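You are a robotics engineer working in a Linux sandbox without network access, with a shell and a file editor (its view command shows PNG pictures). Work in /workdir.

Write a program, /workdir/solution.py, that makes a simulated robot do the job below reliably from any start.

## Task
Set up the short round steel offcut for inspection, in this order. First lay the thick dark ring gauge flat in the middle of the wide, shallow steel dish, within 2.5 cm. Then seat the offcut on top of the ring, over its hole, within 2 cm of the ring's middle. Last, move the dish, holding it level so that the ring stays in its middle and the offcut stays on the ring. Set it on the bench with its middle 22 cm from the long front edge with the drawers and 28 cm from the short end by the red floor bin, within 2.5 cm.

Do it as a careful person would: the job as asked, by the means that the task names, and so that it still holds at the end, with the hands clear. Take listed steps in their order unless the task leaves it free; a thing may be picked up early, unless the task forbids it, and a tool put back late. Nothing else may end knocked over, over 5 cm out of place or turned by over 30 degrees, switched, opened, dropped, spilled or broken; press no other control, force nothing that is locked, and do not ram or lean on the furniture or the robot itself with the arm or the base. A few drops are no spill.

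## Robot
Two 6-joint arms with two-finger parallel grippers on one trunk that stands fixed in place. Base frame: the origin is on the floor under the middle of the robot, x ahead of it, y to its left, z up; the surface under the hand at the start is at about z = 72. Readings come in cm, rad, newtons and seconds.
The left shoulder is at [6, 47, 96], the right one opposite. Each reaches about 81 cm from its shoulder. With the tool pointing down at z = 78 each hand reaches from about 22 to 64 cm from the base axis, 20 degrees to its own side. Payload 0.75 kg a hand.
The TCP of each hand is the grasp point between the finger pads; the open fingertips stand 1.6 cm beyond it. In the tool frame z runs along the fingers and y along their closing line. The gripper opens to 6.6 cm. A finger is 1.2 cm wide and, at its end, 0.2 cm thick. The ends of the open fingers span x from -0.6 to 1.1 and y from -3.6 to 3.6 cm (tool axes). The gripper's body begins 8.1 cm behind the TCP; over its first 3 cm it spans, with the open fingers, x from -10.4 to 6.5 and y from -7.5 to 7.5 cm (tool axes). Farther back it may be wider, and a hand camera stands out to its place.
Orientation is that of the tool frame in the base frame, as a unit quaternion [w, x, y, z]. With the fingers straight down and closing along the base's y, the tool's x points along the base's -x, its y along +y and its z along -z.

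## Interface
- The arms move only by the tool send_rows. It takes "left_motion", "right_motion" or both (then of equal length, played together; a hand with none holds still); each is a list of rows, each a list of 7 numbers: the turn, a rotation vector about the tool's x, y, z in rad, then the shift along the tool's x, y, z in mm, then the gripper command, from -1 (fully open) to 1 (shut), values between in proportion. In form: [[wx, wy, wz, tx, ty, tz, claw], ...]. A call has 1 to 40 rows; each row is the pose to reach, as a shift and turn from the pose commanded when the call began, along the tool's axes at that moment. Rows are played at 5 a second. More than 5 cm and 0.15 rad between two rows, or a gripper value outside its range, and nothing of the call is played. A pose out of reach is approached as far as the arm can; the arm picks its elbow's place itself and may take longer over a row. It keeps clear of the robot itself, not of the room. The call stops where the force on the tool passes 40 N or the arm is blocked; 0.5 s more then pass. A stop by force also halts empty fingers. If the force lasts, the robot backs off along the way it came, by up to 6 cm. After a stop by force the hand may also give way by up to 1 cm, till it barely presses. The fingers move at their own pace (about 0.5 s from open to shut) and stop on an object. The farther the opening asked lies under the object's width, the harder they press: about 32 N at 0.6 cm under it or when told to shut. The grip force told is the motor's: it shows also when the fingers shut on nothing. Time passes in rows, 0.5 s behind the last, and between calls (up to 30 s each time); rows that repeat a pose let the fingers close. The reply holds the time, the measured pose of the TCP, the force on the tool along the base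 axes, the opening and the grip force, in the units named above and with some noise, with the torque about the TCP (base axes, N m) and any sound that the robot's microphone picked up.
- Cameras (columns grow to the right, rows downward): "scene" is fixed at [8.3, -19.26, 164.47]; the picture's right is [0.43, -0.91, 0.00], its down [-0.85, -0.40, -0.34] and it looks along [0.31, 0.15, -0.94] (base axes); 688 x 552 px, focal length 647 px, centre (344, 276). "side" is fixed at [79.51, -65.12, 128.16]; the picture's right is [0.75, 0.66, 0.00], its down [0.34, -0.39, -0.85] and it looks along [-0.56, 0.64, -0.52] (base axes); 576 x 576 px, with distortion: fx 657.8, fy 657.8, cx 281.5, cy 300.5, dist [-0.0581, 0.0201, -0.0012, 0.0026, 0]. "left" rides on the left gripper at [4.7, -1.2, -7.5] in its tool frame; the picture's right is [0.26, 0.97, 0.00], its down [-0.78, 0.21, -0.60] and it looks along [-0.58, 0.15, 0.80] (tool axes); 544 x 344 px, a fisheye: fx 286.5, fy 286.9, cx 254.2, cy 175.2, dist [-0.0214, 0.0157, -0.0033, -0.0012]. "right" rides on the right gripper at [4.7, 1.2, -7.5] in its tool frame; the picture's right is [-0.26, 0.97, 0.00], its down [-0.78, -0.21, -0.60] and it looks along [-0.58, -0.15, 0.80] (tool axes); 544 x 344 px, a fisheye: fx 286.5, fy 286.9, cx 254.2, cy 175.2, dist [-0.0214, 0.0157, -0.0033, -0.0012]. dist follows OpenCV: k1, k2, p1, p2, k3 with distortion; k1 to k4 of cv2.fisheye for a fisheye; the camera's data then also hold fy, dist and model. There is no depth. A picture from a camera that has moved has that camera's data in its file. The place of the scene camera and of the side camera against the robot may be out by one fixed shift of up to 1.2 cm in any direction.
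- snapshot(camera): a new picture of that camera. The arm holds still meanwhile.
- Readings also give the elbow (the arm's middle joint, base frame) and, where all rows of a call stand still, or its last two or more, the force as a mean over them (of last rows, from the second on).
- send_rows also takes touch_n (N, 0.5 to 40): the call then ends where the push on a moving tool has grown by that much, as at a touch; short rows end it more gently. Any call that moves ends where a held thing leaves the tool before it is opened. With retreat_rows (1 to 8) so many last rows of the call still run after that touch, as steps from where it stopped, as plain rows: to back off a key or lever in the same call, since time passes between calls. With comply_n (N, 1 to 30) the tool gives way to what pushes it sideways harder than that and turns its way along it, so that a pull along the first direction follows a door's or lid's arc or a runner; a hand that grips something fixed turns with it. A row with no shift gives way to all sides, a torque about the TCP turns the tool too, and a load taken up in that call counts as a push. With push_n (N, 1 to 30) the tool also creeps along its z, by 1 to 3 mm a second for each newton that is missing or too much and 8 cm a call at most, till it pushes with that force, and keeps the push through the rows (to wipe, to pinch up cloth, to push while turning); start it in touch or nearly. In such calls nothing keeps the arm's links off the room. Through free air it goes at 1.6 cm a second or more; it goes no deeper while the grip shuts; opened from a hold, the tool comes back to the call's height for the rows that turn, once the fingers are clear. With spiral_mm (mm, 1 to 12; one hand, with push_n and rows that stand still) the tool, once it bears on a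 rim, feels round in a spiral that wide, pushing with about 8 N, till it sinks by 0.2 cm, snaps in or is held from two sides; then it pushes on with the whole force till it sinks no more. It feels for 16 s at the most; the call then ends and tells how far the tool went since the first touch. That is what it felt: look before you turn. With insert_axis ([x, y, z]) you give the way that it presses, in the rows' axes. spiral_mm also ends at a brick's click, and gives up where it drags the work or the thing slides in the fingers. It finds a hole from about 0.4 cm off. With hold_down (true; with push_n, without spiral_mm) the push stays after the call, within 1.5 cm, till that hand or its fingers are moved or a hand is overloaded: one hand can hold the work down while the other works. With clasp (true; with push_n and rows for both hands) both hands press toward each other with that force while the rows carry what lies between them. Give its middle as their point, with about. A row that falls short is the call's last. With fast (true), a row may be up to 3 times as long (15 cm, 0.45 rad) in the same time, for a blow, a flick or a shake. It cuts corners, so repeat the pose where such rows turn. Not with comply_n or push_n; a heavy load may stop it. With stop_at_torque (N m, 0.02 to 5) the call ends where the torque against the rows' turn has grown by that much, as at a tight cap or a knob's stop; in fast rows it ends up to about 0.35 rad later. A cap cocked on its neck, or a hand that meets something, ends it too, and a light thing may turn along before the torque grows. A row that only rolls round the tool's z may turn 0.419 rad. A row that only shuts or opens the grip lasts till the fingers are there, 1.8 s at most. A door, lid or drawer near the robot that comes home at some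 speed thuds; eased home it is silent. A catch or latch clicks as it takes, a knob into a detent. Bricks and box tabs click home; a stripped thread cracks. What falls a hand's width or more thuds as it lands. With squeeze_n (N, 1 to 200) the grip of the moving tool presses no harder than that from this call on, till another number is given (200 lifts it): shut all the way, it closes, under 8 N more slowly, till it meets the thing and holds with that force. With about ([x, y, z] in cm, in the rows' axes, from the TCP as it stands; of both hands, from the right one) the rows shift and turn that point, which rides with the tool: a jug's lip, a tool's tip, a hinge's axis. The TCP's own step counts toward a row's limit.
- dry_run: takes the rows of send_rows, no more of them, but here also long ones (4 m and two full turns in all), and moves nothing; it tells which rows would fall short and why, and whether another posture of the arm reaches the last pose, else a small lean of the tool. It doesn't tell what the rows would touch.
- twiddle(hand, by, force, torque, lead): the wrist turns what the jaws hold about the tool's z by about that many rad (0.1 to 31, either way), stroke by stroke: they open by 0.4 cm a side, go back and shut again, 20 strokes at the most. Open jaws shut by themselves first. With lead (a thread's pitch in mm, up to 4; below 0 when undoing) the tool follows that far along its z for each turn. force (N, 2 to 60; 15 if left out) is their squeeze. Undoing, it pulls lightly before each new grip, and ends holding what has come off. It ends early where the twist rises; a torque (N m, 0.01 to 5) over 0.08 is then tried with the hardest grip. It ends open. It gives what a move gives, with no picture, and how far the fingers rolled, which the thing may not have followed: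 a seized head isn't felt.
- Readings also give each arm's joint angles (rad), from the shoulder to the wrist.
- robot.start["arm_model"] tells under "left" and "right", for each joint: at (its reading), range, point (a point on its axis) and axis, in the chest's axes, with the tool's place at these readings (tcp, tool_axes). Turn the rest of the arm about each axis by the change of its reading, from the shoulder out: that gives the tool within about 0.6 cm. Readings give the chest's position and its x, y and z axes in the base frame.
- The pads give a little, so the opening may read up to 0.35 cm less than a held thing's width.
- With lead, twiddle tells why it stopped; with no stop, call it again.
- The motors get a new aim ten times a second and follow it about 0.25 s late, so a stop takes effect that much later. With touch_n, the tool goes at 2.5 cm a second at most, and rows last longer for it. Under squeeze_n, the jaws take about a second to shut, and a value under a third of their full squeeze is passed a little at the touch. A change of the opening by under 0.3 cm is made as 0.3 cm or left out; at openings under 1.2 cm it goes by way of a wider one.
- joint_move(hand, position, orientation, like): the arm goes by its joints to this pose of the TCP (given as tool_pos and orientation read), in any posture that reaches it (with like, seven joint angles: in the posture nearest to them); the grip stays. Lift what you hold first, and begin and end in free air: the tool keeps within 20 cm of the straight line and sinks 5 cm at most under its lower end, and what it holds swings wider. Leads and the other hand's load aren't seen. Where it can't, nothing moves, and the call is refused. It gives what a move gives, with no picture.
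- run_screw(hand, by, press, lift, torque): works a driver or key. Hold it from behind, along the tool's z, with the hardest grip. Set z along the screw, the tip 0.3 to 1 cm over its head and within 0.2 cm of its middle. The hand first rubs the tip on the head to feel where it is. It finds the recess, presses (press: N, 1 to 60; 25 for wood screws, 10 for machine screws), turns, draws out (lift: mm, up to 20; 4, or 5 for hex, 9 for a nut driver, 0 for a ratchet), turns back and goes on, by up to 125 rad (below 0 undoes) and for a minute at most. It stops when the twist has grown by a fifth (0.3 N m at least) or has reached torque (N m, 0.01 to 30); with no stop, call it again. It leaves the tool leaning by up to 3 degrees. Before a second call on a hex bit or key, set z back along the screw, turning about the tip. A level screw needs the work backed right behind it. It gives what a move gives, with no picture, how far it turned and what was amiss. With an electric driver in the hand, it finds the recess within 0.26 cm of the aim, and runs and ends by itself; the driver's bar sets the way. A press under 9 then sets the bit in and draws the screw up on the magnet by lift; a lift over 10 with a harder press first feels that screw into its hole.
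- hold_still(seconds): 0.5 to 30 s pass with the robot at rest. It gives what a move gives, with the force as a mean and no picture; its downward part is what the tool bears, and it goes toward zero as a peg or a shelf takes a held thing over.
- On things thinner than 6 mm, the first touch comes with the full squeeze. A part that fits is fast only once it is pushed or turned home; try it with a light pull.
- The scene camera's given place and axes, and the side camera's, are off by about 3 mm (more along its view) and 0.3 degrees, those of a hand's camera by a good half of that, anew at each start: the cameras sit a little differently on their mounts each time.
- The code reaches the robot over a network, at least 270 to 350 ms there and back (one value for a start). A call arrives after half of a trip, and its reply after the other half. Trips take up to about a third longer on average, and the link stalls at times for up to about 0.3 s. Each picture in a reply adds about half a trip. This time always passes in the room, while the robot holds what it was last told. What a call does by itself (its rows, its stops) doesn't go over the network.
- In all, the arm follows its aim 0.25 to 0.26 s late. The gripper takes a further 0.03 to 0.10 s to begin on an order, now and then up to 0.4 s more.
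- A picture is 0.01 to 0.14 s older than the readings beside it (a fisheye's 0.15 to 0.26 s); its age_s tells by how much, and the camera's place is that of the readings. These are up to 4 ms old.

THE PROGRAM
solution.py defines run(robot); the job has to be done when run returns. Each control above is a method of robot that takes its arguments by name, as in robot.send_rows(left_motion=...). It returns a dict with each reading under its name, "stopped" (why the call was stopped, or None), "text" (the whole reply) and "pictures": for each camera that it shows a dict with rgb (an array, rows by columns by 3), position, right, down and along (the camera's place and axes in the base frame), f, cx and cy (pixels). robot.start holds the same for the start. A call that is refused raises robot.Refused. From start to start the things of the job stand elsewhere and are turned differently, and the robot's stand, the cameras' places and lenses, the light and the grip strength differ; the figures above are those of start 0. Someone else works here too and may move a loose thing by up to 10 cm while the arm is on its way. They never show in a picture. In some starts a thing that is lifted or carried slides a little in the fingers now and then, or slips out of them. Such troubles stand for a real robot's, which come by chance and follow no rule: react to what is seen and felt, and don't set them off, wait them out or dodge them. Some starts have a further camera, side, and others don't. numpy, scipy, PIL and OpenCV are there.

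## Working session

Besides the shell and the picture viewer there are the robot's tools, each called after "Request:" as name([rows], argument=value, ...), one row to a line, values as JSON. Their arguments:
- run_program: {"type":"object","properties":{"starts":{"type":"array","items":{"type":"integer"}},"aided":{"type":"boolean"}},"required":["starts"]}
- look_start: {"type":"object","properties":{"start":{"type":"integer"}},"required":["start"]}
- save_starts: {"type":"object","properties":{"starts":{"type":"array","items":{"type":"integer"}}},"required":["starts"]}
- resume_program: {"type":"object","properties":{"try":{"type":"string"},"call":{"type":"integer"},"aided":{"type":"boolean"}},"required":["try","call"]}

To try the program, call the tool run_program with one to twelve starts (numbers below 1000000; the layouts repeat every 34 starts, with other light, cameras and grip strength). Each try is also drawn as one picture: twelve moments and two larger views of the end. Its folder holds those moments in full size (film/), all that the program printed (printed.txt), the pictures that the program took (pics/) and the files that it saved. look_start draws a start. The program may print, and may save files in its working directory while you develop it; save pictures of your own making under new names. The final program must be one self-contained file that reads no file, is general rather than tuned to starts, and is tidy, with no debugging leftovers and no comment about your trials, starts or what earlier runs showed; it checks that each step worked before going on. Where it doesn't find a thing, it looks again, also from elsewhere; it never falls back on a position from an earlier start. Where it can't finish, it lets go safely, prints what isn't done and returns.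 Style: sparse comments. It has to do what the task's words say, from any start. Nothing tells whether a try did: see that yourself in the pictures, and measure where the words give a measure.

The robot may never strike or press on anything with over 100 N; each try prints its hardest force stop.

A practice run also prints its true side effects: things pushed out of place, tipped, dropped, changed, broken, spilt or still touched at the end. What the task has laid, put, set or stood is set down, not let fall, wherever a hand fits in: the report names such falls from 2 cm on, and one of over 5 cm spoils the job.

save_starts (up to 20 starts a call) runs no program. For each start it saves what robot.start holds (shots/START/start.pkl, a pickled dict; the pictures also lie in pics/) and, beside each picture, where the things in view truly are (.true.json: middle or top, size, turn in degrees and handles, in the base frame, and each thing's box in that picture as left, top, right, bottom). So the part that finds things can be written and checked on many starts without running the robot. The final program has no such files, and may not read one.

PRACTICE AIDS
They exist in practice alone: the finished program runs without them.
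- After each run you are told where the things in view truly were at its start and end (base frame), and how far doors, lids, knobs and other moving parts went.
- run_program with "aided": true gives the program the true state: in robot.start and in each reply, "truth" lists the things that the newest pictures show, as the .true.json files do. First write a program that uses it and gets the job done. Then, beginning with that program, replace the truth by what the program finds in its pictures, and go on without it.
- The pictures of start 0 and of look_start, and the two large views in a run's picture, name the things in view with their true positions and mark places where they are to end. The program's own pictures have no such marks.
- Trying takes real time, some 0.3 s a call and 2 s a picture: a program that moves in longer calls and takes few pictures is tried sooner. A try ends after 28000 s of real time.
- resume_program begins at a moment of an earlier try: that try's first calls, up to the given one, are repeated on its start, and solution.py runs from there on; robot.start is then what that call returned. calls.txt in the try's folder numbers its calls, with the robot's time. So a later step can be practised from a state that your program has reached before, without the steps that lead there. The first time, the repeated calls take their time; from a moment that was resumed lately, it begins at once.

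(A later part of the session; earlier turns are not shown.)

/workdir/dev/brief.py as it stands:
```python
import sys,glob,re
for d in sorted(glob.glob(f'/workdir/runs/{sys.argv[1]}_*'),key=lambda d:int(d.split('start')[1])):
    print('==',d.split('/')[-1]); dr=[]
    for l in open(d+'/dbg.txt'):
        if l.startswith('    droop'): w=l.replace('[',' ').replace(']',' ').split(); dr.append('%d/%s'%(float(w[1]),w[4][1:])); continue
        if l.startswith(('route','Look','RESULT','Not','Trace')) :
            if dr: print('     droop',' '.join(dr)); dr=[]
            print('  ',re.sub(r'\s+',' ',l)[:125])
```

Request:
run_program(starts=[68,70,71,72,74,76,77,78,80,81,82,83], aided=true)

```text
start 68: the program ran to its end; ended at 361 s after 177 calls; force stops 0; side effects: none; picture: runs/027_start68/film.png
truly, at the start (base frame, cm): thread ring gauge middle [51.6, 4.3, 73.2], turned -104.0 degrees; steel parts dish middle [37.8, -34.8, 74.1], turned -86.0 degrees; steel offcut middle [46.4, -5.9, 72.7], turned 91.0 degrees; steel bench top top [54.0, -60.0, 72.0], turned 180.0 degrees; bolt middle [61.5, -2.0, 72.9], turned 180.0 degrees; outfeed switch middle [66.6, -34.0, 79.7], turned to 0.0 degrees (shut 0.0, open 60.0); infeed switch middle [66.6, -27.0, 79.7], turned to 0.0 degrees (shut 0.0, open 60.0); green start button middle [66.6, -41.0, 79.1], slid to -0.0 (shut 0.0, open 0.4); bronze drive nut middle [71.0, 7.0, 74.0], turned -140.0 degrees; bronze drive nut middle [70.0, -2.0, 74.0], turned -160.0 degrees; left bench drawer middle [37.5, -10.0, 60.3], slid to 0.0 (shut 0.0, open 38.0); black stop button middle [66.6, -47.5, 79.1], slid to -0.0 (shut 0.0, open 0.4); bronze drive nut middle [71.0, -10.0, 74.0], turned 180.0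 degrees; work lamp switch middle [76.5, -34.0, 79.7], turned to 60.0 degrees (shut 0.0, open 60.0); coolant pump switch middle [76.5, -27.0, 79.7], turned to 60.0 degrees (shut 0.0, open 60.0); oil can middle [76.0, 31.0, 81.3], turned -172.0 degrees
truly, at the end (base frame, cm): thread ring gauge middle [41.3, 12.4, 74.6], turned -100.0 degrees; steel parts dish middle [41.1, 12.3, 74.1], turned -74.0 degrees; steel offcut middle [41.0, 11.7, 76.5], turned 87.0 degrees; steel bench top top [54.0, -60.0, 72.0], turned 180.0 degrees; green start button middle [66.6, -41.0, 79.1], slid to -0.0 (shut 0.0, open 0.4); outfeed switch middle [66.6, -34.0, 79.7], turned to 0.0 degrees (shut 0.0, open 60.0)
truly, parts that move: outfeed switch turns from 0 (shut) to 60 (open) degrees: 0 at the start, 0 to 0 on the way, 0 at the end; infeed switch turns from 0 (shut) to 60 (open) degrees: 0 at the start, 0 to 0 on the way, 0 at the end; green start button slides from 0 (shut) to 4 (open) mm: -0 at the start, -0 to -0 on the way, -0 at the end; left bench drawer slides from 0 (shut) to 380 (open) mm: 0 at the start, 0 to 0 on the way, 0 at the end; black stop button slides from 0 (shut) to 4 (open) mm: -0 at the start, -0 to -0 on the way, -0 at the end; work lamp switch turns from 0 (shut) to 60 (open) degrees: 60 at the start, 60 to 60 on the way, 60 at the end; coolant pump switch turns from 0 (shut) to 60 (open) degrees: 60 at the start, 60 to 60 on the way, 60 at the end; white jog dies button slides from 0 (shut) to 4 (open) mm: -0 at the start, -0 to -0 on the way, -0 at the end
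Setback: the ring is not where it was.
Setback: the dish has shifted in the fingers.
Done.
RESULT ring 0.2 offcut 0.8 tilt 0 goal 0.3 most dish tilt 5

start 70: the program ran to its end; ended at 303 s after 142 calls; force stops 0; side effects: none; picture: runs/027_start70/film.png
truly, at the start (base frame, cm): thread ring gauge middle [29.3, -3.1, 73.2], turned 93.0 degrees; steel parts dish middle [31.0, -26.5, 74.1], turned 89.0 degrees; steel offcut middle [37.5, -10.1, 72.7], turned 112.0 degrees; bolt middle [49.5, -2.0, 72.9], turned 180.0 degrees; outfeed switch middle [71.6, -34.0, 79.7], turned to 0.0 degrees (shut 0.0, open 60.0); green start button middle [71.6, -41.0, 79.1], slid to -0.0 (shut 0.0, open 0.4); infeed switch middle [71.6, -27.0, 79.7], turned to 0.0 degrees (shut 0.0, open 60.0); black stop button middle [71.6, -47.5, 79.1], slid to -0.0 (shut 0.0, open 0.4); left bench drawer middle [42.5, -10.0, 60.3], slid to 0.0 (shut 0.0, open 38.0); blue reset button middle [71.6, -54.0, 79.1], slid to -0.0 (shut 0.0, open 0.4); bronze drive nut middle [75.0, -2.0, 74.0], turned -160.0 degrees; bronze drive nut middle [76.0, 7.0, 74.0], turned -140.0 degrees; red emergency stop middle [73.0, -61.3, 80.9], slid to 0.0 (shut 0.0, open 0.6); work lamp switch middle [81.5, -34.0, 79.7], turned to 60.0 degrees (shut 0.0, open 60.0); white jog dies button middle [81.5, -41.0, 79.1], slid to -0.0 (shut 0.0, open 0.4); bronze drive nut middle [76.0, -10.0, 74.0], turned 180.0 degrees
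truly, at the end (base frame, cm): thread ring gauge middle [46.8, 11.8, 74.6], turned 114.0 degrees; steel parts dish middle [46.5, 11.7, 74.1], turned 100.0 degrees; steel offcut middle [46.9, 11.0, 76.5], turned 122.0 degrees; black stop button middle [71.6, -47.5, 79.1], slid to -0.0 (shut 0.0, open 0.4)
truly, parts that move: outfeed switch turns from 0 (shut) to 60 (open) degrees: 0 at the start, 0 to 0 on the way, 0 at the end; green start button slides from 0 (shut) to 4 (open) mm: -0 at the start, -0 to -0 on the way, -0 at the end; infeed switch turns from 0 (shut) to 60 (open) degrees: 0 at the start, 0 to 0 on the way, 0 at the end; black stop button slides from 0 (shut) to 4 (open) mm: -0 at the start, -0 to -0 on the way, -0 at the end; left bench drawer slides from 0 (shut) to 380 (open) mm: 0 at the start, 0 to 0 on the way, 0 at the end; blue reset button slides from 0 (shut) to 4 (open) mm: -0 at the start, -0 to -0 on the way, -0 at the end; red emergency stop slides from 0 (shut) to 6 (open) mm: 0 at the start, 0 to 0 on the way, 0 at the end; work lamp switch turns from 0 (shut) to 60 (open) degrees: 60 at the start, 60 to 60 on the way, 60 at the end
Setback: the offcut is not where it was.
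Done.
RESULT ring 0.3 offcut 0.8 tilt 0 goal 0.6 most dish tilt 2

start 71: the program ran to its end; ended at 296 s after 150 calls; force stops 0; side effects: none; picture: runs/027_start71/film.png
truly, at the start (base frame, cm): thread ring gauge middle [49.4, -12.6, 73.2], turned -176.0 degrees; steel parts dish middle [31.3, -28.2, 74.1], turned -89.0 degrees; steel offcut middle [31.8, -2.1, 72.7], turned 62.0 degrees; bolt middle [52.3, -2.0, 72.9], turned 180.0 degrees; green start button middle [71.6, -41.0, 79.1], slid to -0.0 (shut 0.0, open 0.4); outfeed switch middle [71.6, -34.0, 79.7], turned to 0.0 degrees (shut 0.0, open 60.0); black stop button middle [71.6, -47.5, 79.1], slid to -0.0 (shut 0.0, open 0.4); infeed switch middle [71.6, -27.0, 79.7], turned to 0.0 degrees (shut 0.0, open 60.0); blue reset button middle [71.6, -54.0, 79.1], slid to -0.0 (shut 0.0, open 0.4); red emergency stop middle [73.0, -61.3, 80.9], slid to 0.0 (shut 0.0, open 0.6); white jog dies button middle [81.5, -41.0, 79.1], slid to -0.0 (shut 0.0, open 0.4); left bench drawer middle [42.5, -10.0, 60.3], slid to 0.0 (shut 0.0, open 38.0); work lamp switch middle [81.5, -34.0, 79.7], turned to 60.0 degrees (shut 0.0, open 60.0); grey jog pusher button middle [81.5, -47.5, 79.1], slid to -0.0 (shut 0.0, open 0.4)
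truly, at the end (base frame, cm): thread ring gauge middle [46.8, 11.9, 74.6], turned -163.0 degrees; steel parts dish middle [46.4, 12.2, 74.1], turned -78.0 degrees; steel offcut middle [46.9, 11.2, 76.5], turned 57.0 degrees; blue reset button middle [71.6, -54.0, 79.1], slid to -0.0 (shut 0.0, open 0.4); black stop button middle [71.6, -47.5, 79.1], slid to -0.0 (shut 0.0, open 0.4)
truly, parts that move: green start button slides from 0 (shut) to 4 (open) mm: -0 at the start, -0 to -0 on the way, -0 at the end; outfeed switch turns from 0 (shut) to 60 (open) degrees: 0 at the start, 0 to 0 on the way, 0 at the end; black stop button slides from 0 (shut) to 4 (open) mm: -0 at the start, -0 to -0 on the way, -0 at the end; infeed switch turns from 0 (shut) to 60 (open) degrees: 0 at the start, 0 to 0 on the way, 0 at the end; blue reset button slides from 0 (shut) to 4 (open) mm: -0 at the start, -0 to -0 on the way, -0 at the end; red emergency stop slides from 0 (shut) to 6 (open) mm: 0 at the start, 0 to 0 on the way, 0 at the end; white jog dies button slides from 0 (shut) to 4 (open) mm: -0 at the start, -0 to -0 on the way, -0 at the end; left bench drawer slides from 0 (shut) to 380 (open) mm: 0 at the start, 0 to 0 on the way, 0 at the end
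Done.
RESULT ring 0.5 offcut 0.7 tilt 0 goal 0.4 most dish tilt 4

start 72: the program ran to its end; ended at 301 s after 148 calls; force stops 0; side effects: none; picture: runs/027_start72/film.png
truly, at the start (base frame, cm): thread ring gauge middle [49.7, -23.5, 73.2], turned 85.0 degrees; steel parts dish middle [42.2, -43.1, 74.1], turned -11.0 degrees; steel offcut middle [37.1, -9.1, 72.7], turned -179.0 degrees; steel bench top top [59.0, -60.0, 72.0], turned -180.0 degrees; black stop button middle [71.6, -47.5, 79.1], slid to -0.0 (shut 0.0, open 0.4); green start button middle [71.6, -41.0, 79.1], slid to -0.0 (shut 0.0, open 0.4); blue reset button middle [71.6, -54.0, 79.1], slid to -0.0 (shut 0.0, open 0.4); outfeed switch middle [71.6, -34.0, 79.7], turned to 0.0 degrees (shut 0.0, open 60.0); bolt middle [59.0, -15.8, 72.9], turned 180.0 degrees; left bench drawer middle [42.5, -10.0, 60.3], slid to 0.0 (shut 0.0, open 38.0); red emergency stop middle [73.0, -61.3, 80.9], slid to 0.0 (shut 0.0, open 0.6); infeed switch middle [71.6, -27.0, 79.7], turned to 0.0 degrees (shut 0.0, open 60.0); grey jog pusher button middle [81.5, -47.5, 79.1], slid to -0.0 (shut 0.0, open 0.4); white jog dies button middle [81.5, -41.0, 79.1], slid to -0.0 (shut 0.0, open 0.4)
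truly, at the end (base frame, cm): thread ring gauge middle [46.6, 12.0, 74.6], turned 72.0 degrees; steel parts dish middle [46.4, 11.7, 74.1], turned -8.0 degrees; steel offcut middle [46.1, 11.4, 76.5], turned 154.0 degrees; steel bench top top [59.0, -60.0, 72.0], turned -180.0 degrees; red emergency stop middle [73.0, -61.3, 80.9], slid to 0.0 (shut 0.0, open 0.6); blue reset button middle [71.6, -54.0, 79.1], slid to -0.0 (shut 0.0, open 0.4); black stop button middle [71.6, -47.5, 79.1], slid to -0.0 (shut 0.0, open 0.4)
truly, parts that move: black stop button slides from 0 (shut) to 4 (open) mm: -0 at the start, -0 to -0 on the way, -0 at the end; green start button slides from 0 (shut) to 4 (open) mm: -0 at the start, -0 to -0 on the way, -0 at the end; blue reset button slides from 0 (shut) to 4 (open) mm: -0 at the start, -0 to -0 on the way, -0 at the end; outfeed switch turns from 0 (shut) to 60 (open) degrees: 0 at the start, 0 to 0 on the way, 0 at the end; left bench drawer slides from 0 (shut) to 380 (open) mm: 0 at the start, 0 to 0 on the way, 0 at the end; red emergency stop slides from 0 (shut) to 6 (open) mm: 0 at the start, 0 to 0 on the way, 0 at the end; infeed switch turns from 0 (shut) to 60 (open) degrees: 0 at the start, 0 to 0 on the way, 0 at the end; grey jog pusher button slides from 0 (shut) to 4 (open) mm: -0 at the start, -0 to -0 on the way, -0 at the end
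Done.
RESULT ring 0.4 offcut 0.8 tilt 0 goal 0.5 most dish tilt 2

start 74: the program ran to its end; ended at 245 s after 122 calls; force stops 0; side effects: none; picture: runs/027_start74/film.png
truly, at the start (base frame, cm): thread ring gauge middle [39.5, -12.9, 73.2], turned -61.0 degrees; steel parts dish middle [48.6, -36.9, 74.1], turned -36.0 degrees; steel offcut middle [36.5, -6.3, 72.7], turned 165.0 degrees; bolt middle [54.0, -4.9, 72.9], turned 180.0 degrees; infeed switch middle [66.6, -27.0, 79.7], turned to 0.0 degrees (shut 0.0, open 60.0); outfeed switch middle [66.6, -34.0, 79.7], turned to 0.0 degrees (shut 0.0, open 60.0); green start button middle [66.6, -41.0, 79.1], slid to -0.0 (shut 0.0, open 0.4); black stop button middle [66.6, -47.5, 79.1], slid to -0.0 (shut 0.0, open 0.4); blue reset button middle [66.6, -54.0, 79.1], slid to -0.0 (shut 0.0, open 0.4); bronze drive nut middle [70.0, -2.0, 74.0], turned -160.0 degrees; bronze drive nut middle [71.0, 7.0, 74.0], turned -140.0 degrees; coolant pump switch middle [76.5, -27.0, 79.7], turned to 60.0 degrees (shut 0.0, open 60.0); work lamp switch middle [76.5, -34.0, 79.7], turned to 60.0 degrees (shut 0.0, open 60.0); bronze drive nut middle [71.0, -10.0, 74.0], turned 180.0 degrees
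truly, at the end (base frame, cm): thread ring gauge middle [41.2, 12.0, 74.6], turned -100.0 degrees; steel parts dish middle [40.9, 12.0, 74.1], turned -29.0 degrees; steel offcut middle [40.5, 11.1, 76.5], turned 139.0 degrees; steel bench top top [54.0, -60.0, 72.0], turned -180.0 degrees; black stop button middle [66.6, -47.5, 79.1], slid to -0.0 (shut 0.0, open 0.4); green start button middle [66.6, -41.0, 79.1], slid to -0.0 (shut 0.0, open 0.4); outfeed switch middle [66.6, -34.0, 79.7], turned to 0.0 degrees (shut 0.0, open 60.0)
truly, parts that move: infeed switch turns from 0 (shut) to 60 (open) degrees: 0 at the start, 0 to 0 on the way, 0 at the end; outfeed switch turns from 0 (shut) to 60 (open) degrees: 0 at the start, 0 to 0 on the way, 0 at the end; green start button slides from 0 (shut) to 4 (open) mm: -0 at the start, -0 to -0 on the way, -0 at the end; black stop button slides from 0 (shut) to 4 (open) mm: -0 at the start, -0 to -0 on the way, -0 at the end; blue reset button slides from 0 (shut) to 4 (open) mm: -0 at the start, -0 to -0 on the way, -0 at the end; coolant pump switch turns from 0 (shut) to 60 (open) degrees: 60 at the start, 60 to 60 on the way, 60 at the end; work lamp switch turns from 0 (shut) to 60 (open) degrees: 60 at the start, 60 to 60 on the way, 60 at the end; yellow zero button slides from 0 (shut) to 4 (open) mm: -0 at the start, -0 to -0 on the way, -0 at the end
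Done.
RESULT ring 0.3 offcut 1.1 tilt 0 goal 0.1 most dish tilt 4

start 76: the program ran to its end; ended at 325 s after 161 calls; force stops 0; side effects: none; picture: runs/027_start76/film.png
truly, at the start (base frame, cm): thread ring gauge middle [36.0, 8.7, 73.2], turned -54.0 degrees; steel parts dish middle [31.7, -11.9, 74.1], turned 6.0 degrees; steel offcut middle [24.3, 4.6, 72.7], turned 89.0 degrees; bolt middle [54.0, 6.2, 72.9], turned 180.0 degrees; bronze drive nut middle [71.0, 12.0, 74.0], turned -140.0 degrees; infeed switch middle [66.6, -22.0, 79.7], turned to 0.0 degrees (shut 0.0, open 60.0); bronze drive nut middle [70.0, 3.0, 74.0], turned -160.0 degrees; left bench drawer middle [37.5, -5.0, 60.3], slid to 0.0 (shut 0.0, open 38.0); oil can middle [76.0, 36.0, 81.3], turned -172.0 degrees; outfeed switch middle [66.6, -29.0, 79.7], turned to 0.0 degrees (shut 0.0, open 60.0)
truly, at the end (base frame, cm): thread ring gauge middle [41.7, 16.5, 74.6], turned -57.0 degrees; steel parts dish middle [41.6, 16.6, 74.1], turned 9.0 degrees; steel offcut middle [41.9, 15.5, 76.5], turned -177.0 degrees; steel bench top top [54.0, -55.0, 72.0], turned -180.0 degrees; red emergency stop middle [68.0, -56.3, 80.9], slid to 0.0 (shut 0.0, open 0.6); blue reset button middle [66.6, -49.0, 79.1], slid to -0.0 (shut 0.0, open 0.4); black stop button middle [66.6, -42.5, 79.1], slid to -0.0 (shut 0.0, open 0.4); green start button middle [66.6, -36.0, 79.1], slid to -0.0 (shut 0.0, open 0.4)
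truly, parts that move: infeed switch turns from 0 (shut) to 60 (open) degrees: 0 at the start, 0 to 0 on the way, 0 at the end; left bench drawer slides from 0 (shut) to 380 (open) mm: 0 at the start, 0 to 0 on the way, 0 at the end; outfeed switch turns from 0 (shut) to 60 (open) degrees: 0 at the start, 0 to 0 on the way, 0 at the end; black stop button slides from 0 (shut) to 4 (open) mm: -0 at the start, -0 to -0 on the way, -0 at the end; green start button slides from 0 (shut) to 4 (open) mm: -0 at the start, -0 to -0 on the way, -0 at the end; red emergency stop slides from 0 (shut) to 6 (open) mm: 0 at the start, 0 to 0 on the way, 0 at the end; blue reset button slides from 0 (shut) to 4 (open) mm: -0 at the start, -0 to -0 on the way, -0 at the end; coolant pump switch turns from 0 (shut) to 60 (open) degrees: 60 at the start, 60 to 60 on the way, 60 at the end
Setback: the left arm stopped in row 7 (left hand): the held thing left the tool; the commanded pose is now the measured one.
Done.
RESULT ring 0.1 offcut 1.0 tilt 0 goal 0.7 most dish tilt 4

start 77: the program ran to its end; ended at 281 s after 142 calls; force stops 0; side effects: none; picture: runs/027_start77/film.png
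truly, at the start (base frame, cm): thread ring gauge middle [49.4, -3.5, 73.2], turned -52.0 degrees; steel parts dish middle [40.6, -42.3, 74.1], turned -49.0 degrees; steel offcut middle [36.5, -27.4, 72.7], turned 86.0 degrees; steel bench top top [59.0, -60.0, 72.0], turned -180.0 degrees; outfeed switch middle [71.6, -34.0, 79.7], turned to 0.0 degrees (shut 0.0, open 60.0); infeed switch middle [71.6, -27.0, 79.7], turned to 0.0 degrees (shut 0.0, open 60.0)
truly, at the end (base frame, cm): thread ring gauge middle [45.6, 11.7, 74.6], turned -85.0 degrees; steel parts dish middle [45.5, 11.8, 74.1], turned -51.0 degrees; steel offcut middle [44.8, 11.3, 76.5], turned 67.0 degrees; steel bench top top [59.0, -60.0, 72.0], turned -180.0 degrees; green start button middle [71.6, -41.0, 79.1], slid to -0.0 (shut 0.0, open 0.4)
truly, parts that move: outfeed switch turns from 0 (shut) to 60 (open) degrees: 0 at the start, 0 to 0 on the way, 0 at the end; infeed switch turns from 0 (shut) to 60 (open) degrees: 0 at the start, 0 to 0 on the way, 0 at the end; blue reset button slides from 0 (shut) to 4 (open) mm: -0 at the start, -0 to -0 on the way, -0 at the end; red emergency stop slides from 0 (shut) to 6 (open) mm: 0 at the start, 0 to 0 on the way, 0 at the end; black stop button slides from 0 (shut) to 4 (open) mm: -0 at the start, -0 to -0 on the way, -0 at the end; green start button slides from 0 (shut) to 4 (open) mm: -0 at the start, -0 to -0 on the way, -0 at the end; left bench drawer slides from 0 (shut) to 380 (open) mm: 0 at the start, 0 to 0 on the way, 0 at the end; coolant pump switch turns from 0 (shut) to 60 (open) degrees: 60 at the start, 60 to 60 on the way, 60 at the end
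Done.
RESULT ring 0.1 offcut 0.9 tilt 0 goal 0.5 most dish tilt 4

start 78: the program ran to its end; ended at 422 s after 221 calls; force stops 0; side effects: none; picture: runs/027_start78/film.png
truly, at the start (base frame, cm): thread ring gauge middle [39.7, -11.0, 73.2], turned 133.0 degrees; steel parts dish middle [33.3, -35.2, 74.1], turned -99.0 degrees; steel offcut middle [32.6, -20.9, 72.7], turned 147.0 degrees; steel bench top top [54.0, -55.0, 72.0], turned -180.0 degrees; black stop button middle [66.6, -42.5, 79.1], slid to -0.0 (shut 0.0, open 0.4); green start button middle [66.6, -36.0, 79.1], slid to -0.0 (shut 0.0, open 0.4); blue reset button middle [66.6, -49.0, 79.1], slid to -0.0 (shut 0.0, open 0.4); outfeed switch middle [66.6, -29.0, 79.7], turned to 0.0 degrees (shut 0.0, open 60.0); bolt middle [54.0, -14.6, 72.9], turned 180.0 degrees; infeed switch middle [66.6, -22.0, 79.7], turned to 0.0 degrees (shut 0.0, open 60.0); red emergency stop middle [68.0, -56.3, 80.9], slid to 0.0 (shut 0.0, open 0.6)
truly, at the end (base frame, cm): thread ring gauge middle [41.4, 16.6, 74.6], turned 136.0 degrees; steel parts dish middle [41.2, 17.0, 74.1], turned -78.0 degrees; steel offcut middle [41.9, 15.4, 76.5], turned 148.0 degrees; steel bench top top [54.0, -55.0, 72.0], turned -180.0 degrees; blue reset button middle [66.6, -49.0, 79.1], slid to -0.0 (shut 0.0, open 0.4); black stop button middle [66.6, -42.5, 79.1], slid to -0.0 (shut 0.0, open 0.4); green start button middle [66.6, -36.0, 79.1], slid to -0.0 (shut 0.0, open 0.4)
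truly, parts that move: black stop button slides from 0 (shut) to 4 (open) mm: -0 at the start, -0 to -0 on the way, -0 at the end; green start button slides from 0 (shut) to 4 (open) mm: -0 at the start, -0 to -0 on the way, -0 at the end; blue reset button slides from 0 (shut) to 4 (open) mm: -0 at the start, -0 to -0 on the way, -0 at the end; outfeed switch turns from 0 (shut) to 60 (open) degrees: 0 at the start, 0 to 0 on the way, 0 at the end; infeed switch turns from 0 (shut) to 60 (open) degrees: 0 at the start, 0 to 0 on the way, 0 at the end; red emergency stop slides from 0 (shut) to 6 (open) mm: 0 at the start, 0 to 0 on the way, 0 at the end; left bench drawer slides from 0 (shut) to 380 (open) mm: 0 at the start, 0 to 0 on the way, 0 at the end; coolant pump switch turns from 0 (shut) to 60 (open) degrees: 60 at the start, 60 to 60 on the way, 60 at the end
Setback: the dish has shifted in the fingers.
Setback: the dish has shifted in the fingers.
Setback: the dish has shifted in the fingers.
Done.
RESULT ring 0.4 offcut 1.3 tilt 0 goal 0.2 most dish tilt 6

start 80: the program ran to its end; ended at 227 s after 113 calls; force stops 0; side effects: none; picture: runs/027_start80/film.png
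truly, at the start (base frame, cm): thread ring gauge middle [35.2, -30.2, 73.2], turned -90.0 degrees; steel parts dish middle [42.8, -44.7, 74.1], turned -61.0 degrees; steel offcut middle [40.2, -24.7, 72.7], turned 23.0 degrees; steel bench top top [49.0, -65.0, 72.0], turned 180.0 degrees; outfeed switch middle [61.6, -39.0, 79.7], turned to 0.0 degrees (shut 0.0, open 60.0); green start button middle [61.6, -46.0, 79.1], slid to -0.0 (shut 0.0, open 0.4); infeed switch middle [61.6, -32.0, 79.7], turned to 0.0 degrees (shut 0.0, open 60.0); black stop button middle [61.6, -52.5, 79.1], slid to -0.0 (shut 0.0, open 0.4); bolt middle [49.0, -22.2, 72.9], turned 180.0 degrees; blue reset button middle [61.6, -59.0, 79.1], slid to -0.0 (shut 0.0, open 0.4); work lamp switch middle [71.5, -39.0, 79.7], turned to 60.0 degrees (shut 0.0, open 60.0); white jog dies button middle [71.5, -46.0, 79.1], slid to -0.0 (shut 0.0, open 0.4); red emergency stop middle [63.0, -66.3, 80.9], slid to 0.0 (shut 0.0, open 0.6); coolant pump switch middle [71.5, -32.0, 79.7], turned to 60.0 degrees (shut 0.0, open 60.0); grey jog pusher button middle [71.5, -52.5, 79.1], slid to -0.0 (shut 0.0, open 0.4); yellow zero button middle [71.5, -59.0, 79.1], slid to -0.0 (shut 0.0, open 0.4)
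truly, at the end (base frame, cm): thread ring gauge middle [37.0, 7.6, 74.6], turned -126.0 degrees; steel parts dish middle [36.6, 7.0, 74.1], turned -66.0 degrees; steel offcut middle [36.6, 7.0, 76.5], turned -14.0 degrees; steel bench top top [49.0, -65.0, 72.0], turned 180.0 degrees; blue reset button middle [61.6, -59.0, 79.1], slid to -0.0 (shut 0.0, open 0.4); black stop button middle [61.6, -52.5, 79.1], slid to -0.0 (shut 0.0, open 0.4); red emergency stop middle [63.0, -66.3, 80.9], slid to 0.0 (shut 0.0, open 0.6); green start button middle [61.6, -46.0, 79.1], slid to -0.0 (shut 0.0, open 0.4); outfeed switch middle [61.6, -39.0, 79.7], turned to 0.0 degrees (shut 0.0, open 60.0); infeed switch middle [61.6, -32.0, 79.7], turned to 0.0 degrees (shut 0.0, open 60.0); white jog dies button middle [71.5, -46.0, 79.1], slid to -0.0 (shut 0.0, open 0.4); work lamp switch middle [71.5, -39.0, 79.7], turned to 60.0 degrees (shut 0.0, open 60.0)
truly, parts that move: outfeed switch turns from 0 (shut) to 60 (open) degrees: 0 at the start, 0 to 0 on the way, 0 at the end; green start button slides from 0 (shut) to 4 (open) mm: -0 at the start, -0 to -0 on the way, -0 at the end; infeed switch turns from 0 (shut) to 60 (open) degrees: 0 at the start, 0 to 0 on the way, 0 at the end; black stop button slides from 0 (shut) to 4 (open) mm: -0 at the start, -0 to -0 on the way, -0 at the end; blue reset button slides from 0 (shut) to 4 (open) mm: -0 at the start, -0 to -0 on the way, -0 at the end; work lamp switch turns from 0 (shut) to 60 (open) degrees: 60 at the start, 60 to 60 on the way, 60 at the end; white jog dies button slides from 0 (shut) to 4 (open) mm: -0 at the start, -0 to -0 on the way, -0 at the end; red emergency stop slides from 0 (shut) to 6 (open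) mm: 0 at the start, 0 to 0 on the way, 0 at the end
Done.
RESULT ring 0.7 offcut 0.7 tilt 0 goal 0.6 most dish tilt 3

start 81: the program ran to its end; ended at 368 s after 184 calls; force stops 0; side effects: none; picture: runs/027_start81/film.png
truly, at the start (base frame, cm): thread ring gauge middle [48.8, -4.2, 73.2], turned -50.0 degrees; steel parts dish middle [57.8, -31.6, 74.1], turned 16.0 degrees; steel offcut middle [51.8, 2.4, 72.7], turned 132.0 degrees; steel bench top top [59.0, -60.0, 72.0], turned -180.0 degrees; bolt middle [65.5, -2.0, 72.9], turned 180.0 degrees; outfeed switch middle [71.6, -34.0, 79.7], turned to 0.0 degrees (shut 0.0, open 60.0); infeed switch middle [71.6, -27.0, 79.7], turned to 0.0 degrees (shut 0.0, open 60.0); left bench drawer middle [42.5, -10.0, 60.3], slid to 0.0 (shut 0.0, open 38.0); green start button middle [71.6, -41.0, 79.1], slid to -0.0 (shut 0.0, open 0.4); black stop button middle [71.6, -47.5, 79.1], slid to -0.0 (shut 0.0, open 0.4); bronze drive nut middle [75.0, -2.0, 74.0], turned -160.0 degrees; bronze drive nut middle [76.0, 7.0, 74.0], turned -140.0 degrees; blue reset button middle [71.6, -54.0, 79.1], slid to -0.0 (shut 0.0, open 0.4); bronze drive nut middle [76.0, -10.0, 74.0], turned 180.0 degrees
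truly, at the end (base frame, cm): thread ring gauge middle [46.4, 11.4, 74.6], turned -64.0 degrees; steel parts dish middle [45.7, 11.8, 74.1], turned 36.0 degrees; steel offcut middle [46.0, 11.1, 76.5], turned 98.0 degrees; steel bench top top [59.0, -60.0, 72.0], turned -180.0 degrees; blue reset button middle [71.6, -54.0, 79.1], slid to -0.0 (shut 0.0, open 0.4); red emergency stop middle [73.0, -61.3, 80.9], slid to 0.0 (shut 0.0, open 0.6); black stop button middle [71.6, -47.5, 79.1], slid to -0.0 (shut 0.0, open 0.4); green start button middle [71.6, -41.0, 79.1], slid to -0.0 (shut 0.0, open 0.4)
truly, parts that move: outfeed switch turns from 0 (shut) to 60 (open) degrees: 0 at the start, 0 to 0 on the way, 0 at the end; infeed switch turns from 0 (shut) to 60 (open) degrees: 0 at the start, 0 to 0 on the way, 0 at the end; left bench drawer slides from 0 (shut) to 380 (open) mm: 0 at the start, 0 to 0 on the way, 0 at the end; green start button slides from 0 (shut) to 4 (open) mm: -0 at the start, -0 to -0 on the way, -0 at the end; black stop button slides from 0 (shut) to 4 (open) mm: -0 at the start, -0 to -0 on the way, -0 at the end; blue reset button slides from 0 (shut) to 4 (open) mm: -0 at the start, -0 to -0 on the way, -0 at the end; red emergency stop slides from 0 (shut) to 6 (open) mm: 0 at the start, 0 to 0 on the way, 0 at the end; coolant pump switch turns from 0 (shut) to 60 (open) degrees: 60 at the start, 60 to 60 on the way, 60 at the end
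Done.
RESULT ring 0.8 offcut 0.5 tilt 0 goal 0.4 most dish tilt 4

start 82: the program ran to its end; ended at 306 s after 156 calls; force stops 0; side effects: none; picture: runs/027_start82/film.png
truly, at the start (base frame, cm): thread ring gauge middle [28.9, -9.6, 73.2], turned -55.0 degrees; steel parts dish middle [33.5, -35.0, 74.1], turned 86.0 degrees; steel offcut middle [23.4, 0.0, 72.7], turned 105.0 degrees; bolt middle [45.0, -2.0, 72.9], turned 180.0 degrees; left bench drawer middle [37.5, -10.0, 60.3], slid to 0.0 (shut 0.0, open 38.0); outfeed switch middle [66.6, -34.0, 79.7], turned to 0.0 degrees (shut 0.0, open 60.0); infeed switch middle [66.6, -27.0, 79.7], turned to 0.0 degrees (shut 0.0, open 60.0); green start button middle [66.6, -41.0, 79.1], slid to -0.0 (shut 0.0, open 0.4); black stop button middle [66.6, -47.5, 79.1], slid to -0.0 (shut 0.0, open 0.4); blue reset button middle [66.6, -54.0, 79.1], slid to -0.0 (shut 0.0, open 0.4)
truly, at the end (base frame, cm): thread ring gauge middle [41.9, 11.9, 74.6], turned -78.0 degrees; steel parts dish middle [41.4, 11.8, 74.1], turned 87.0 degrees; steel offcut middle [41.8, 11.2, 76.5], turned 119.0 degrees; steel bench top top [54.0, -60.0, 72.0], turned 180.0 degrees; blue reset button middle [66.6, -54.0, 79.1], slid to -0.0 (shut 0.0, open 0.4); red emergency stop middle [68.0, -61.3, 80.9], slid to 0.0 (shut 0.0, open 0.6)
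truly, parts that move: left bench drawer slides from 0 (shut) to 380 (open) mm: 0 at the start, 0 to 0 on the way, 0 at the end; outfeed switch turns from 0 (shut) to 60 (open) degrees: 0 at the start, 0 to 0 on the way, 0 at the end; infeed switch turns from 0 (shut) to 60 (open) degrees: 0 at the start, 0 to 0 on the way, 0 at the end; green start button slides from 0 (shut) to 4 (open) mm: -0 at the start, -0 to -0 on the way, -0 at the end; black stop button slides from 0 (shut) to 4 (open) mm: -0 at the start, -0 to -0 on the way, -0 at the end; blue reset button slides from 0 (shut) to 4 (open) mm: -0 at the start, -0 to -0 on the way, -0 at the end; yellow zero button slides from 0 (shut) to 4 (open) mm: -0 at the start, -0 to -0 on the way, -0 at the end; coolant pump switch turns from 0 (shut) to 60 (open) degrees: 60 at the start, 60 to 60 on the way, 60 at the end
Setback: the ring is not where it was.
Done.
RESULT ring 0.5 offcut 0.7 tilt 0 goal 0.4 most dish tilt 5

start 83: the program ran to its end; ended at 310 s after 155 calls; force stops 0; side effects: none; picture: runs/027_start83/film.png
truly, at the start (base frame, cm): thread ring gauge middle [36.3, -16.4, 73.2], turned 71.0 degrees; steel parts dish middle [38.4, -34.5, 74.1], turned -91.0 degrees; steel offcut middle [29.3, -6.3, 72.7], turned -44.0 degrees; steel bench top top [54.0, -55.0, 72.0], turned 180.0 degrees; green start button middle [66.6, -36.0, 79.1], slid to -0.0 (shut 0.0, open 0.4); black stop button middle [66.6, -42.5, 79.1], slid to -0.0 (shut 0.0, open 0.4); outfeed switch middle [66.6, -29.0, 79.7], turned to 0.0 degrees (shut 0.0, open 60.0); blue reset button middle [66.6, -49.0, 79.1], slid to -0.0 (shut 0.0, open 0.4); infeed switch middle [66.6, -22.0, 79.7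], turned to 0.0 degrees (shut 0.0, open 60.0); red emergency stop middle [68.0, -56.3, 80.9], slid to 0.0 (shut 0.0, open 0.6); bolt middle [54.0, -8.1, 72.9], turned 180.0 degrees; white jog dies button middle [76.5, -36.0, 79.1], slid to -0.0 (shut 0.0, open 0.4); grey jog pusher button middle [76.5, -42.5, 79.1], slid to -0.0 (shut 0.0, open 0.4); work lamp switch middle [76.5, -29.0, 79.7], turned to 60.0 degrees (shut 0.0, open 60.0); yellow zero button middle [76.5, -49.0, 79.1], slid to -0.0 (shut 0.0, open 0.4); left bench drawer middle [37.5, -5.0, 60.3], slid to 0.0 (shut 0.0, open 38.0)
truly, at the end (base frame, cm): thread ring gauge middle [41.5, 16.8, 74.6], turned 55.0 degrees; steel parts dish middle [40.7, 17.0, 74.1], turned -92.0 degrees; steel offcut middle [41.5, 16.0, 76.5], turned -88.0 degrees; steel bench top top [54.0, -55.0, 72.0], turned 180.0 degrees; red emergency stop middle [68.0, -56.3, 80.9], slid to 0.0 (shut 0.0, open 0.6); blue reset button middle [66.6, -49.0, 79.1], slid to -0.0 (shut 0.0, open 0.4); black stop button middle [66.6, -42.5, 79.1], slid to -0.0 (shut 0.0, open 0.4); green start button middle [66.6, -36.0, 79.1], slid to -0.0 (shut 0.0, open 0.4); yellow zero button middle [76.5, -49.0, 79.1], slid to -0.0 (shut 0.0, open 0.4)
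truly, parts that move: green start button slides from 0 (shut) to 4 (open) mm: -0 at the start, -0 to -0 on the way, -0 at the end; black stop button slides from 0 (shut) to 4 (open) mm: -0 at the start, -0 to -0 on the way, -0 at the end; outfeed switch turns from 0 (shut) to 60 (open) degrees: 0 at the start, 0 to 0 on the way, 0 at the end; blue reset button slides from 0 (shut) to 4 (open) mm: -0 at the start, -0 to -0 on the way, -0 at the end; infeed switch turns from 0 (shut) to 60 (open) degrees: 0 at the start, 0 to 0 on the way, 0 at the end; red emergency stop slides from 0 (shut) to 6 (open) mm: 0 at the start, 0 to 0 on the way, 0 at the end; white jog dies button slides from 0 (shut) to 4 (open) mm: -0 at the start, -0 to -0 on the way, -0 at the end; grey jog pusher button slides from 0 (shut) to 4 (open) mm: -0 at the start, -0 to -0 on the way, -0 at the end
Setback: the ring is not where it was.
Done.
RESULT ring 0.8 offcut 0.8 tilt 0 goal 0.3 most dish tilt 2
```

```bash
cd /workdir/dev; python3 brief.py 027; grep -n -m1 -B7 -A5 "left the tool" ../runs/027_start76/dbg.txt | grep -vE "reg |news|find " | cut -c1-160
```

```text
== 027_start68
   route left ring [51. 4. 72.] [31. -4. 72.] [[-45, 20, 0], [-60, 20, 0]] 8.5 
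   route right ring [31. -4. 72.] [ 37. -35. 73.] [[60, 0, 0], [30, 0, 0]] 0.1 
   route right ring [24. -6. 72.] [ 37. -35. 73.] [[0, -15, 0], [15, -15, 0]] 1.3 
   route right dish [ 37. -35. 72.] [41. 12. 72.] [[-30, 0, 18], [-30, 0, 18]] 4.5 
   route right offcut [46. -6. 72.] [ 37. -35. 76.] [[45, 15, 0], [30, 15, 0]] 1.3 
   route right dish [ 37. -35. 72.] [41. 12. 72.] [[-30, 0, 18], [-30, 0, 18]] 2.6 
     droop 8/.57 9/.52 9/.51 9/.52 17/.41
   route left dish [40. 1. 72.] [41. 12. 72.] [[30, 0, -18], [30, 0, -18]] 1.9 
     droop -3/.58 -4/.61 -5/.54
   RESULT ring 0.2 offcut 0.8 tilt 0 goal 0.3 most dish tilt 5 
== 027_start70
   route right ring [31. -3. 72.] [ 32. -26. 73.] [[15, 0, 0], [30, 0, 0]] 0.4 
   route right dish [ 32. -26. 72.] [38. 8. 72.] [[0, 0, 18], [0, 0, 18]] 9.0 
   route right offcut [ 39. -10. 72.] [ 33. -27. 76.] [[45, 0, 0], [45, 0, 0]] 0.1 
   route right dish [ 32. -26. 72.] [38. 8. 72.] [[0, 0, 18], [0, 0, 18]] 6.8 
     droop 3/.81 3/.82 3/.84 4/.79 4/.79
   route left dish [38. 8. 72.] [48. 12. 72.] [[0, 0, -18], [0, 0, -18]] 0.4 
   route left offcut [22. -2. 72.] [38. 9. 76.] [[15, -30, 0], [45, -30, 0]] 16.8 
   route left dish [37. 8. 72.] [48. 12. 72.] [[0, 0, -18], [0, 0, -18]] 0.4 
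     droop -4/.68 -5/.66 -5/.68
   RESULT ring 0.3 offcut 0.8 tilt 0 goal 0.6 most dish tilt 2 
== 027_start71
   route right ring [ 51. -11. 72.] [ 33. -27. 73.] [[45, 15, 0], [45, 15, 0]] 1.1 
   route right dish [ 33. -27. 72.] [43. 8. 72.] [[0, 0, 18], [-30, 0, 18]] 8.4 
   route right offcut [33. -1. 72.] [ 33. -28. 76.] [[60, 5, 0], [45, 5, 0]] 0.2 
   route right dish [ 33. -27. 72.] [37. 8. 72.] [[0, 0, 18], [0, 0, 18]] 6.9 
     droop 3/.81 3/.81 3/.83 3/.8 6/.75 5/.74
   route left dish [37. 8. 72.] [47. 13. 72.] [[0, 0, -18], [0, 0, -18]] 0.4 
     droop -5/.74 -8/.66 -8/.64 -8/.64
   RESULT ring 0.5 offcut 0.7 tilt 0 goal 0.4 most dish tilt 4 
== 027_start72
   route right ring [ 51. -23. 72.] [ 43. -42. 73.] [[30, 0, 0], [15, 0, 0]] 0.1 
   route right dish [ 43. -42. 72.] [43. 8. 72.] [[-30, 0, 18], [-30, 0, 18]] 9.4 
   route right offcut [38. -8. 72.] [ 43. -43. 76.] [[45, 0, 0], [15, 0, 0]] 0.1 
   route right dish [ 43. -42. 72.] [37. 8. 72.] [[0, 0, 18], [0, 0, 18]] 6.0 
     droop 3/.83 3/.82 3/.8 3/.75 3/.73 3/.73 3/.73
   route left dish [36. 8. 72.] [47. 12. 72.] [[0, 0, -18], [0, 0, -18]] 0.4 
     droop -5/.77 -5/.76 -6/.71
   RESULT ring 0.4 offcut 0.8 tilt 0 goal 0.5 most dish tilt 2 
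== 027_start74
   route right ring [ 39. -14. 72.] [ 48. -38. 73.] [[60, 0, 0], [15, 0, 0]] 0.2 
   route right dish [ 48. -38. 72.] [41. 11. 72.] [[-30, 0, 18], [-30, 0, 18]] 4.0 
   route right offcut [36. -7. 72.] [ 48. -39. 76.] [[45, 0, 0], [15, 0, 0]] 0.2 
   route right dish [ 48. -38. 72.] [41. 11. 72.] [[-30, 0, 18], [-30, 0, 18]] 3.2 
     droop 6/.72 10/.57 10/.57 10/.52 10/.52 10/.53 10/.5 10/.52 10/.47
   RESULT ring 0.3 offcut 1.1 tilt 0 goal 0.1 most dish tilt 4 
== 027_start76
   route left ring [36. 10. 72.] [ 32. -11. 73.] [[-60, 20, 0], [-60, 20, 0]] 4.5 
   route right ring [36. 6. 72.] [ 32. -11. 73.] [[60, 20, 0], [60, 20, 0]] 2.4 
   route right dish [ 32. -11. 72.] [38. 8. 72.] [[0, 0, 18], [0, 0, 18]] 5.9 
   route right offcut [25. 6. 72.] [ 32. -11. 76.] [[-45, -20, 0], [45, -20, 0]] 3.6 
   route right dish [ 32. -11. 72.] [32. 8. 72.] [[15, 0, 18], [15, 0, 18]] 5.3 
     droop 9/.46 9/.41 9/.45 9/.44
   route left dish [32. 7. 72.] [42. 18. 72.] [[-15, 0, -18], [-15, 0, -18]] 0.3 
     droop -7/.7 -9/.68 -9/.63 -9/.67
   RESULT ring 0.1 offcut 1.0 tilt 0 goal 0.7 most dish tilt 4 
== 027_start77
   route right ring [50. -4. 72.] [ 41. -42. 73.] [[45, 20, 0], [15, 20, 0]] 2.9 
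   route right dish [ 41. -42. 72.] [47. 12. 72.] [[-30, 0, 18], [-30, 0, 18]] 6.5 
   route right offcut [ 37. -27. 72.] [ 40. -43. 76.] [[30, 0, 0], [15, 0, 0]] 0.1 
   route right dish [ 41. -42. 72.] [37. 8. 72.] [[-15, 0, 18], [-15, 0, 18]] 6.1 
     droop 7/.5 8/.45 8/.43 8/.42 9/.39 9/.41 9/.4
   route left dish [36. 8. 72.] [47. 12. 72.] [[0, 0, -18], [0, 0, -18]] 0.4 
     droop -1/.76 -1/.77 -2/.72
   RESULT ring 0.1 offcut 0.9 tilt 0 goal 0.5 most dish tilt 4 
== 027_start78
   route right ring [ 41. -11. 72.] [ 34. -35. 73.] [[45, 0, 0], [30, 0, 0]] 0.1 
   route right dish [ 34. -35. 72.] [32. 8. 72.] [[15, 0, 18], [15, 0, 18]] 10.0 
   route right offcut [ 34. -21. 72.] [ 34. -36. 76.] [[45, 0, 0], [30, 0, 0]] 0.1 
   route right dish [ 34. -35. 72.] [32. 8. 72.] [[15, 0, 18], [15, 0, 18]] 5.7 
     droop 10/.42 13/.32
   route right dish [ 33. -36. 72.] [32. 8. 72.] [[15, 0, 18], [15, 0, 18]] 5.7 
     droop 9/.46 13/.34
   route right dish [ 33. -36. 72.] [32. 8. 72.] [[15, 0, 18], [15, 0, 18]] 5.7 
     droop 9/.5 13/.36 13/.37 9/.33
   route right dish [ 33. -25. 72.] [32. 2. 72.] [[30, 0, 18], [30, 0, 18]] 5.5 
     droop 3/.74 3/.78 3/.74 3/.73 3/.74
   route left dish [32. 2. 72.] [42. 17. 72.] [[0, 0, -18], [0, 0, -18]] 0.5 
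     droop -5/.73 -9/.6 -9/.62 -10/.61 -10/.63
   RESULT ring 0.4 offcut 1.3 tilt 0 goal 0.2 most dish tilt 6 
== 027_start80
   route right ring [ 35. -31. 72.] [ 42. -45. 73.] [[30, 0, 0], [0, 0, 0]] 0.1 
   route right dish [ 42. -45. 72.] [35. 6. 72.] [[-15, 0, 18], [-15, 0, 18]] 4.8 
   route right offcut [ 40. -25. 72.] [ 42. -46. 76.] [[30, 0, 0], [0, 0, 0]] 0.1 
   route right dish [ 42. -45. 72.] [35. 6. 72.] [[-15, 0, 18], [-15, 0, 18]] 1.8 
     droop 6/.62 7/.56 7/.54 7/.55 7/.57 7/.52 8/.55
   RESULT ring 0.7 offcut 0.7 tilt 0 goal 0.6 most dish tilt 3 
== 027_start81
   route right ring [48. -5. 72.] [ 57. -33. 73.] [[45, 15, 0], [15, 15, 0]] 1.7 
   route right dish [ 57. -33. 72.] [35. 8. 72.] [[-60, 0, 18], [-30, 0, 18]] 6.9 
   route left offcut [51. 1. 72.] [35. -4. 72.] [[-45, 20, 0], [-60, 20, 0]] 9.8 
   route right dish [ 57. -33. 72.] [41. 8. 72.] [[105, 0, -18], [135, 0, -18]] 8.0 
   route right offcut [36. -4. 72.] [ 56. -33. 76.] [[60, 10, 0], [15, 10, 0]] 0.5 
   route right dish [ 57. -33. 72.] [35. 8. 72.] [[-60, 0, 18], [-30, 0, 18]] 6.9 
     droop 5/.61 8/.46 7/.5 7/.48 7/.46 7/.45 7/.54
   route left dish [35. 8. 72.] [45. 11. 72.] [[-15, 0, -18], [-15, 0, -18]] 0.4 
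     droop -3/.77 -4/.81 -8/.74 -8/.75
   RESULT ring 0.8 offcut 0.5 tilt 0 goal 0.4 most dish tilt 4 
== 027_start82
   route right ring [ 30. -10. 72.] [ 35. -36. 73.] [[60, 0, 0], [30, 0, 0]] 0.1 
   route right ring [ 37. -12. 72.] [ 35. -36. 73.] [[45, 0, 0], [30, 0, 0]] 0.1 
   route right dish [ 35. -36. 72.] [42. 11. 72.] [[-15, 0, 18], [-30, 0, 18]] 5.8 
   route right offcut [24. -1. 72.] [ 35. -37. 76.] [[0, -15, 0], [15, -15, 0]] 2.2 
   route right dish [ 35. -36. 72.] [32. 8. 72.] [[0, 0, 18], [0, 0, 18]] 5.7 
     droop 4/.67 4/.67 4/.63 4/.63 4/.58 5/.57
   route left dish [32. 8. 72.] [42. 11. 72.] [[-15, 0, -18], [-15, 0, -18]] 0.3 
     droop -10/.53 -9/.52 -8/.51
   RESULT ring 0.5 offcut 0.7 tilt 0 goal 0.4 most dish tilt 5 
== 027_start83
   route right ring [ 35. -17. 72.] [ 38. -35. 73.] [[45, 0, 0], [30, 0, 0]] 0.1 
   route right ring [ 42. -11. 72.] [ 38. -35. 73.] [[45, 0, 0], [30, 0, 0]] 0.2 
   route right dish [ 38. -35. 72.] [36. 8. 72.] [[-15, 0, 18], [-15, 0, 18]] 6.9 
   route right offcut [28. -7. 72.] [ 38. -36. 76.] [[60, 0, 0], [15, 0, 0]] 0.1 
   route right dish [ 38. -35. 72.] [31. 8. 72.] [[0, 0, 18], [0, 0, 18]] 5.8 
     droop 4/.84 4/.81 4/.8 4/.81 4/.85 4/.8
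   route left dish [31. 8. 72.] [40. 16. 72.] [[-15, 0, -18], [-15, 0, -18]] 0.3 
     droop -1/.87 -1/.86 -1/.83 -2/.81
   RESULT ring 0.8 offcut 0.8 tilt 0 goal 0.3 most dish tilt 2 
58-  go left [36.4 10.1 75. ] [-60.  20.   0.] miss [-0.3   0.35 -0.66] [-0.3 -1.1 -0.1]
59-  go left [36.4 10.1 75. ] [-60.  20.   0.] miss [-0.03 -0.08 -0.05] [ 0.5  0.1 -0.3]
60-  [28 left] {'gauge': ([36.2, 8.7, 76.3], 1)}
64-  slid [-0.35 -0.01  0.13] 5.04
65:  !! call 29 stopped in row 7 (left hand): the held thing left the tool; the commanded pose is now the measured one ['stopped in row 7 (left hand): the held 
66-  go left [34.   4.2 81. ] [-60.  21.   0.] miss [-0.16  0.23 -0.43] [ 0.1 -0.5 -0. ]
67-  [32 left] {'gauge': ([35.7, 5.0, 73.2], 0)}
70-Setback: the left arm stopped in row 7 (left hand): the held thing left the tool; the commanded pose is now the measured one.
```

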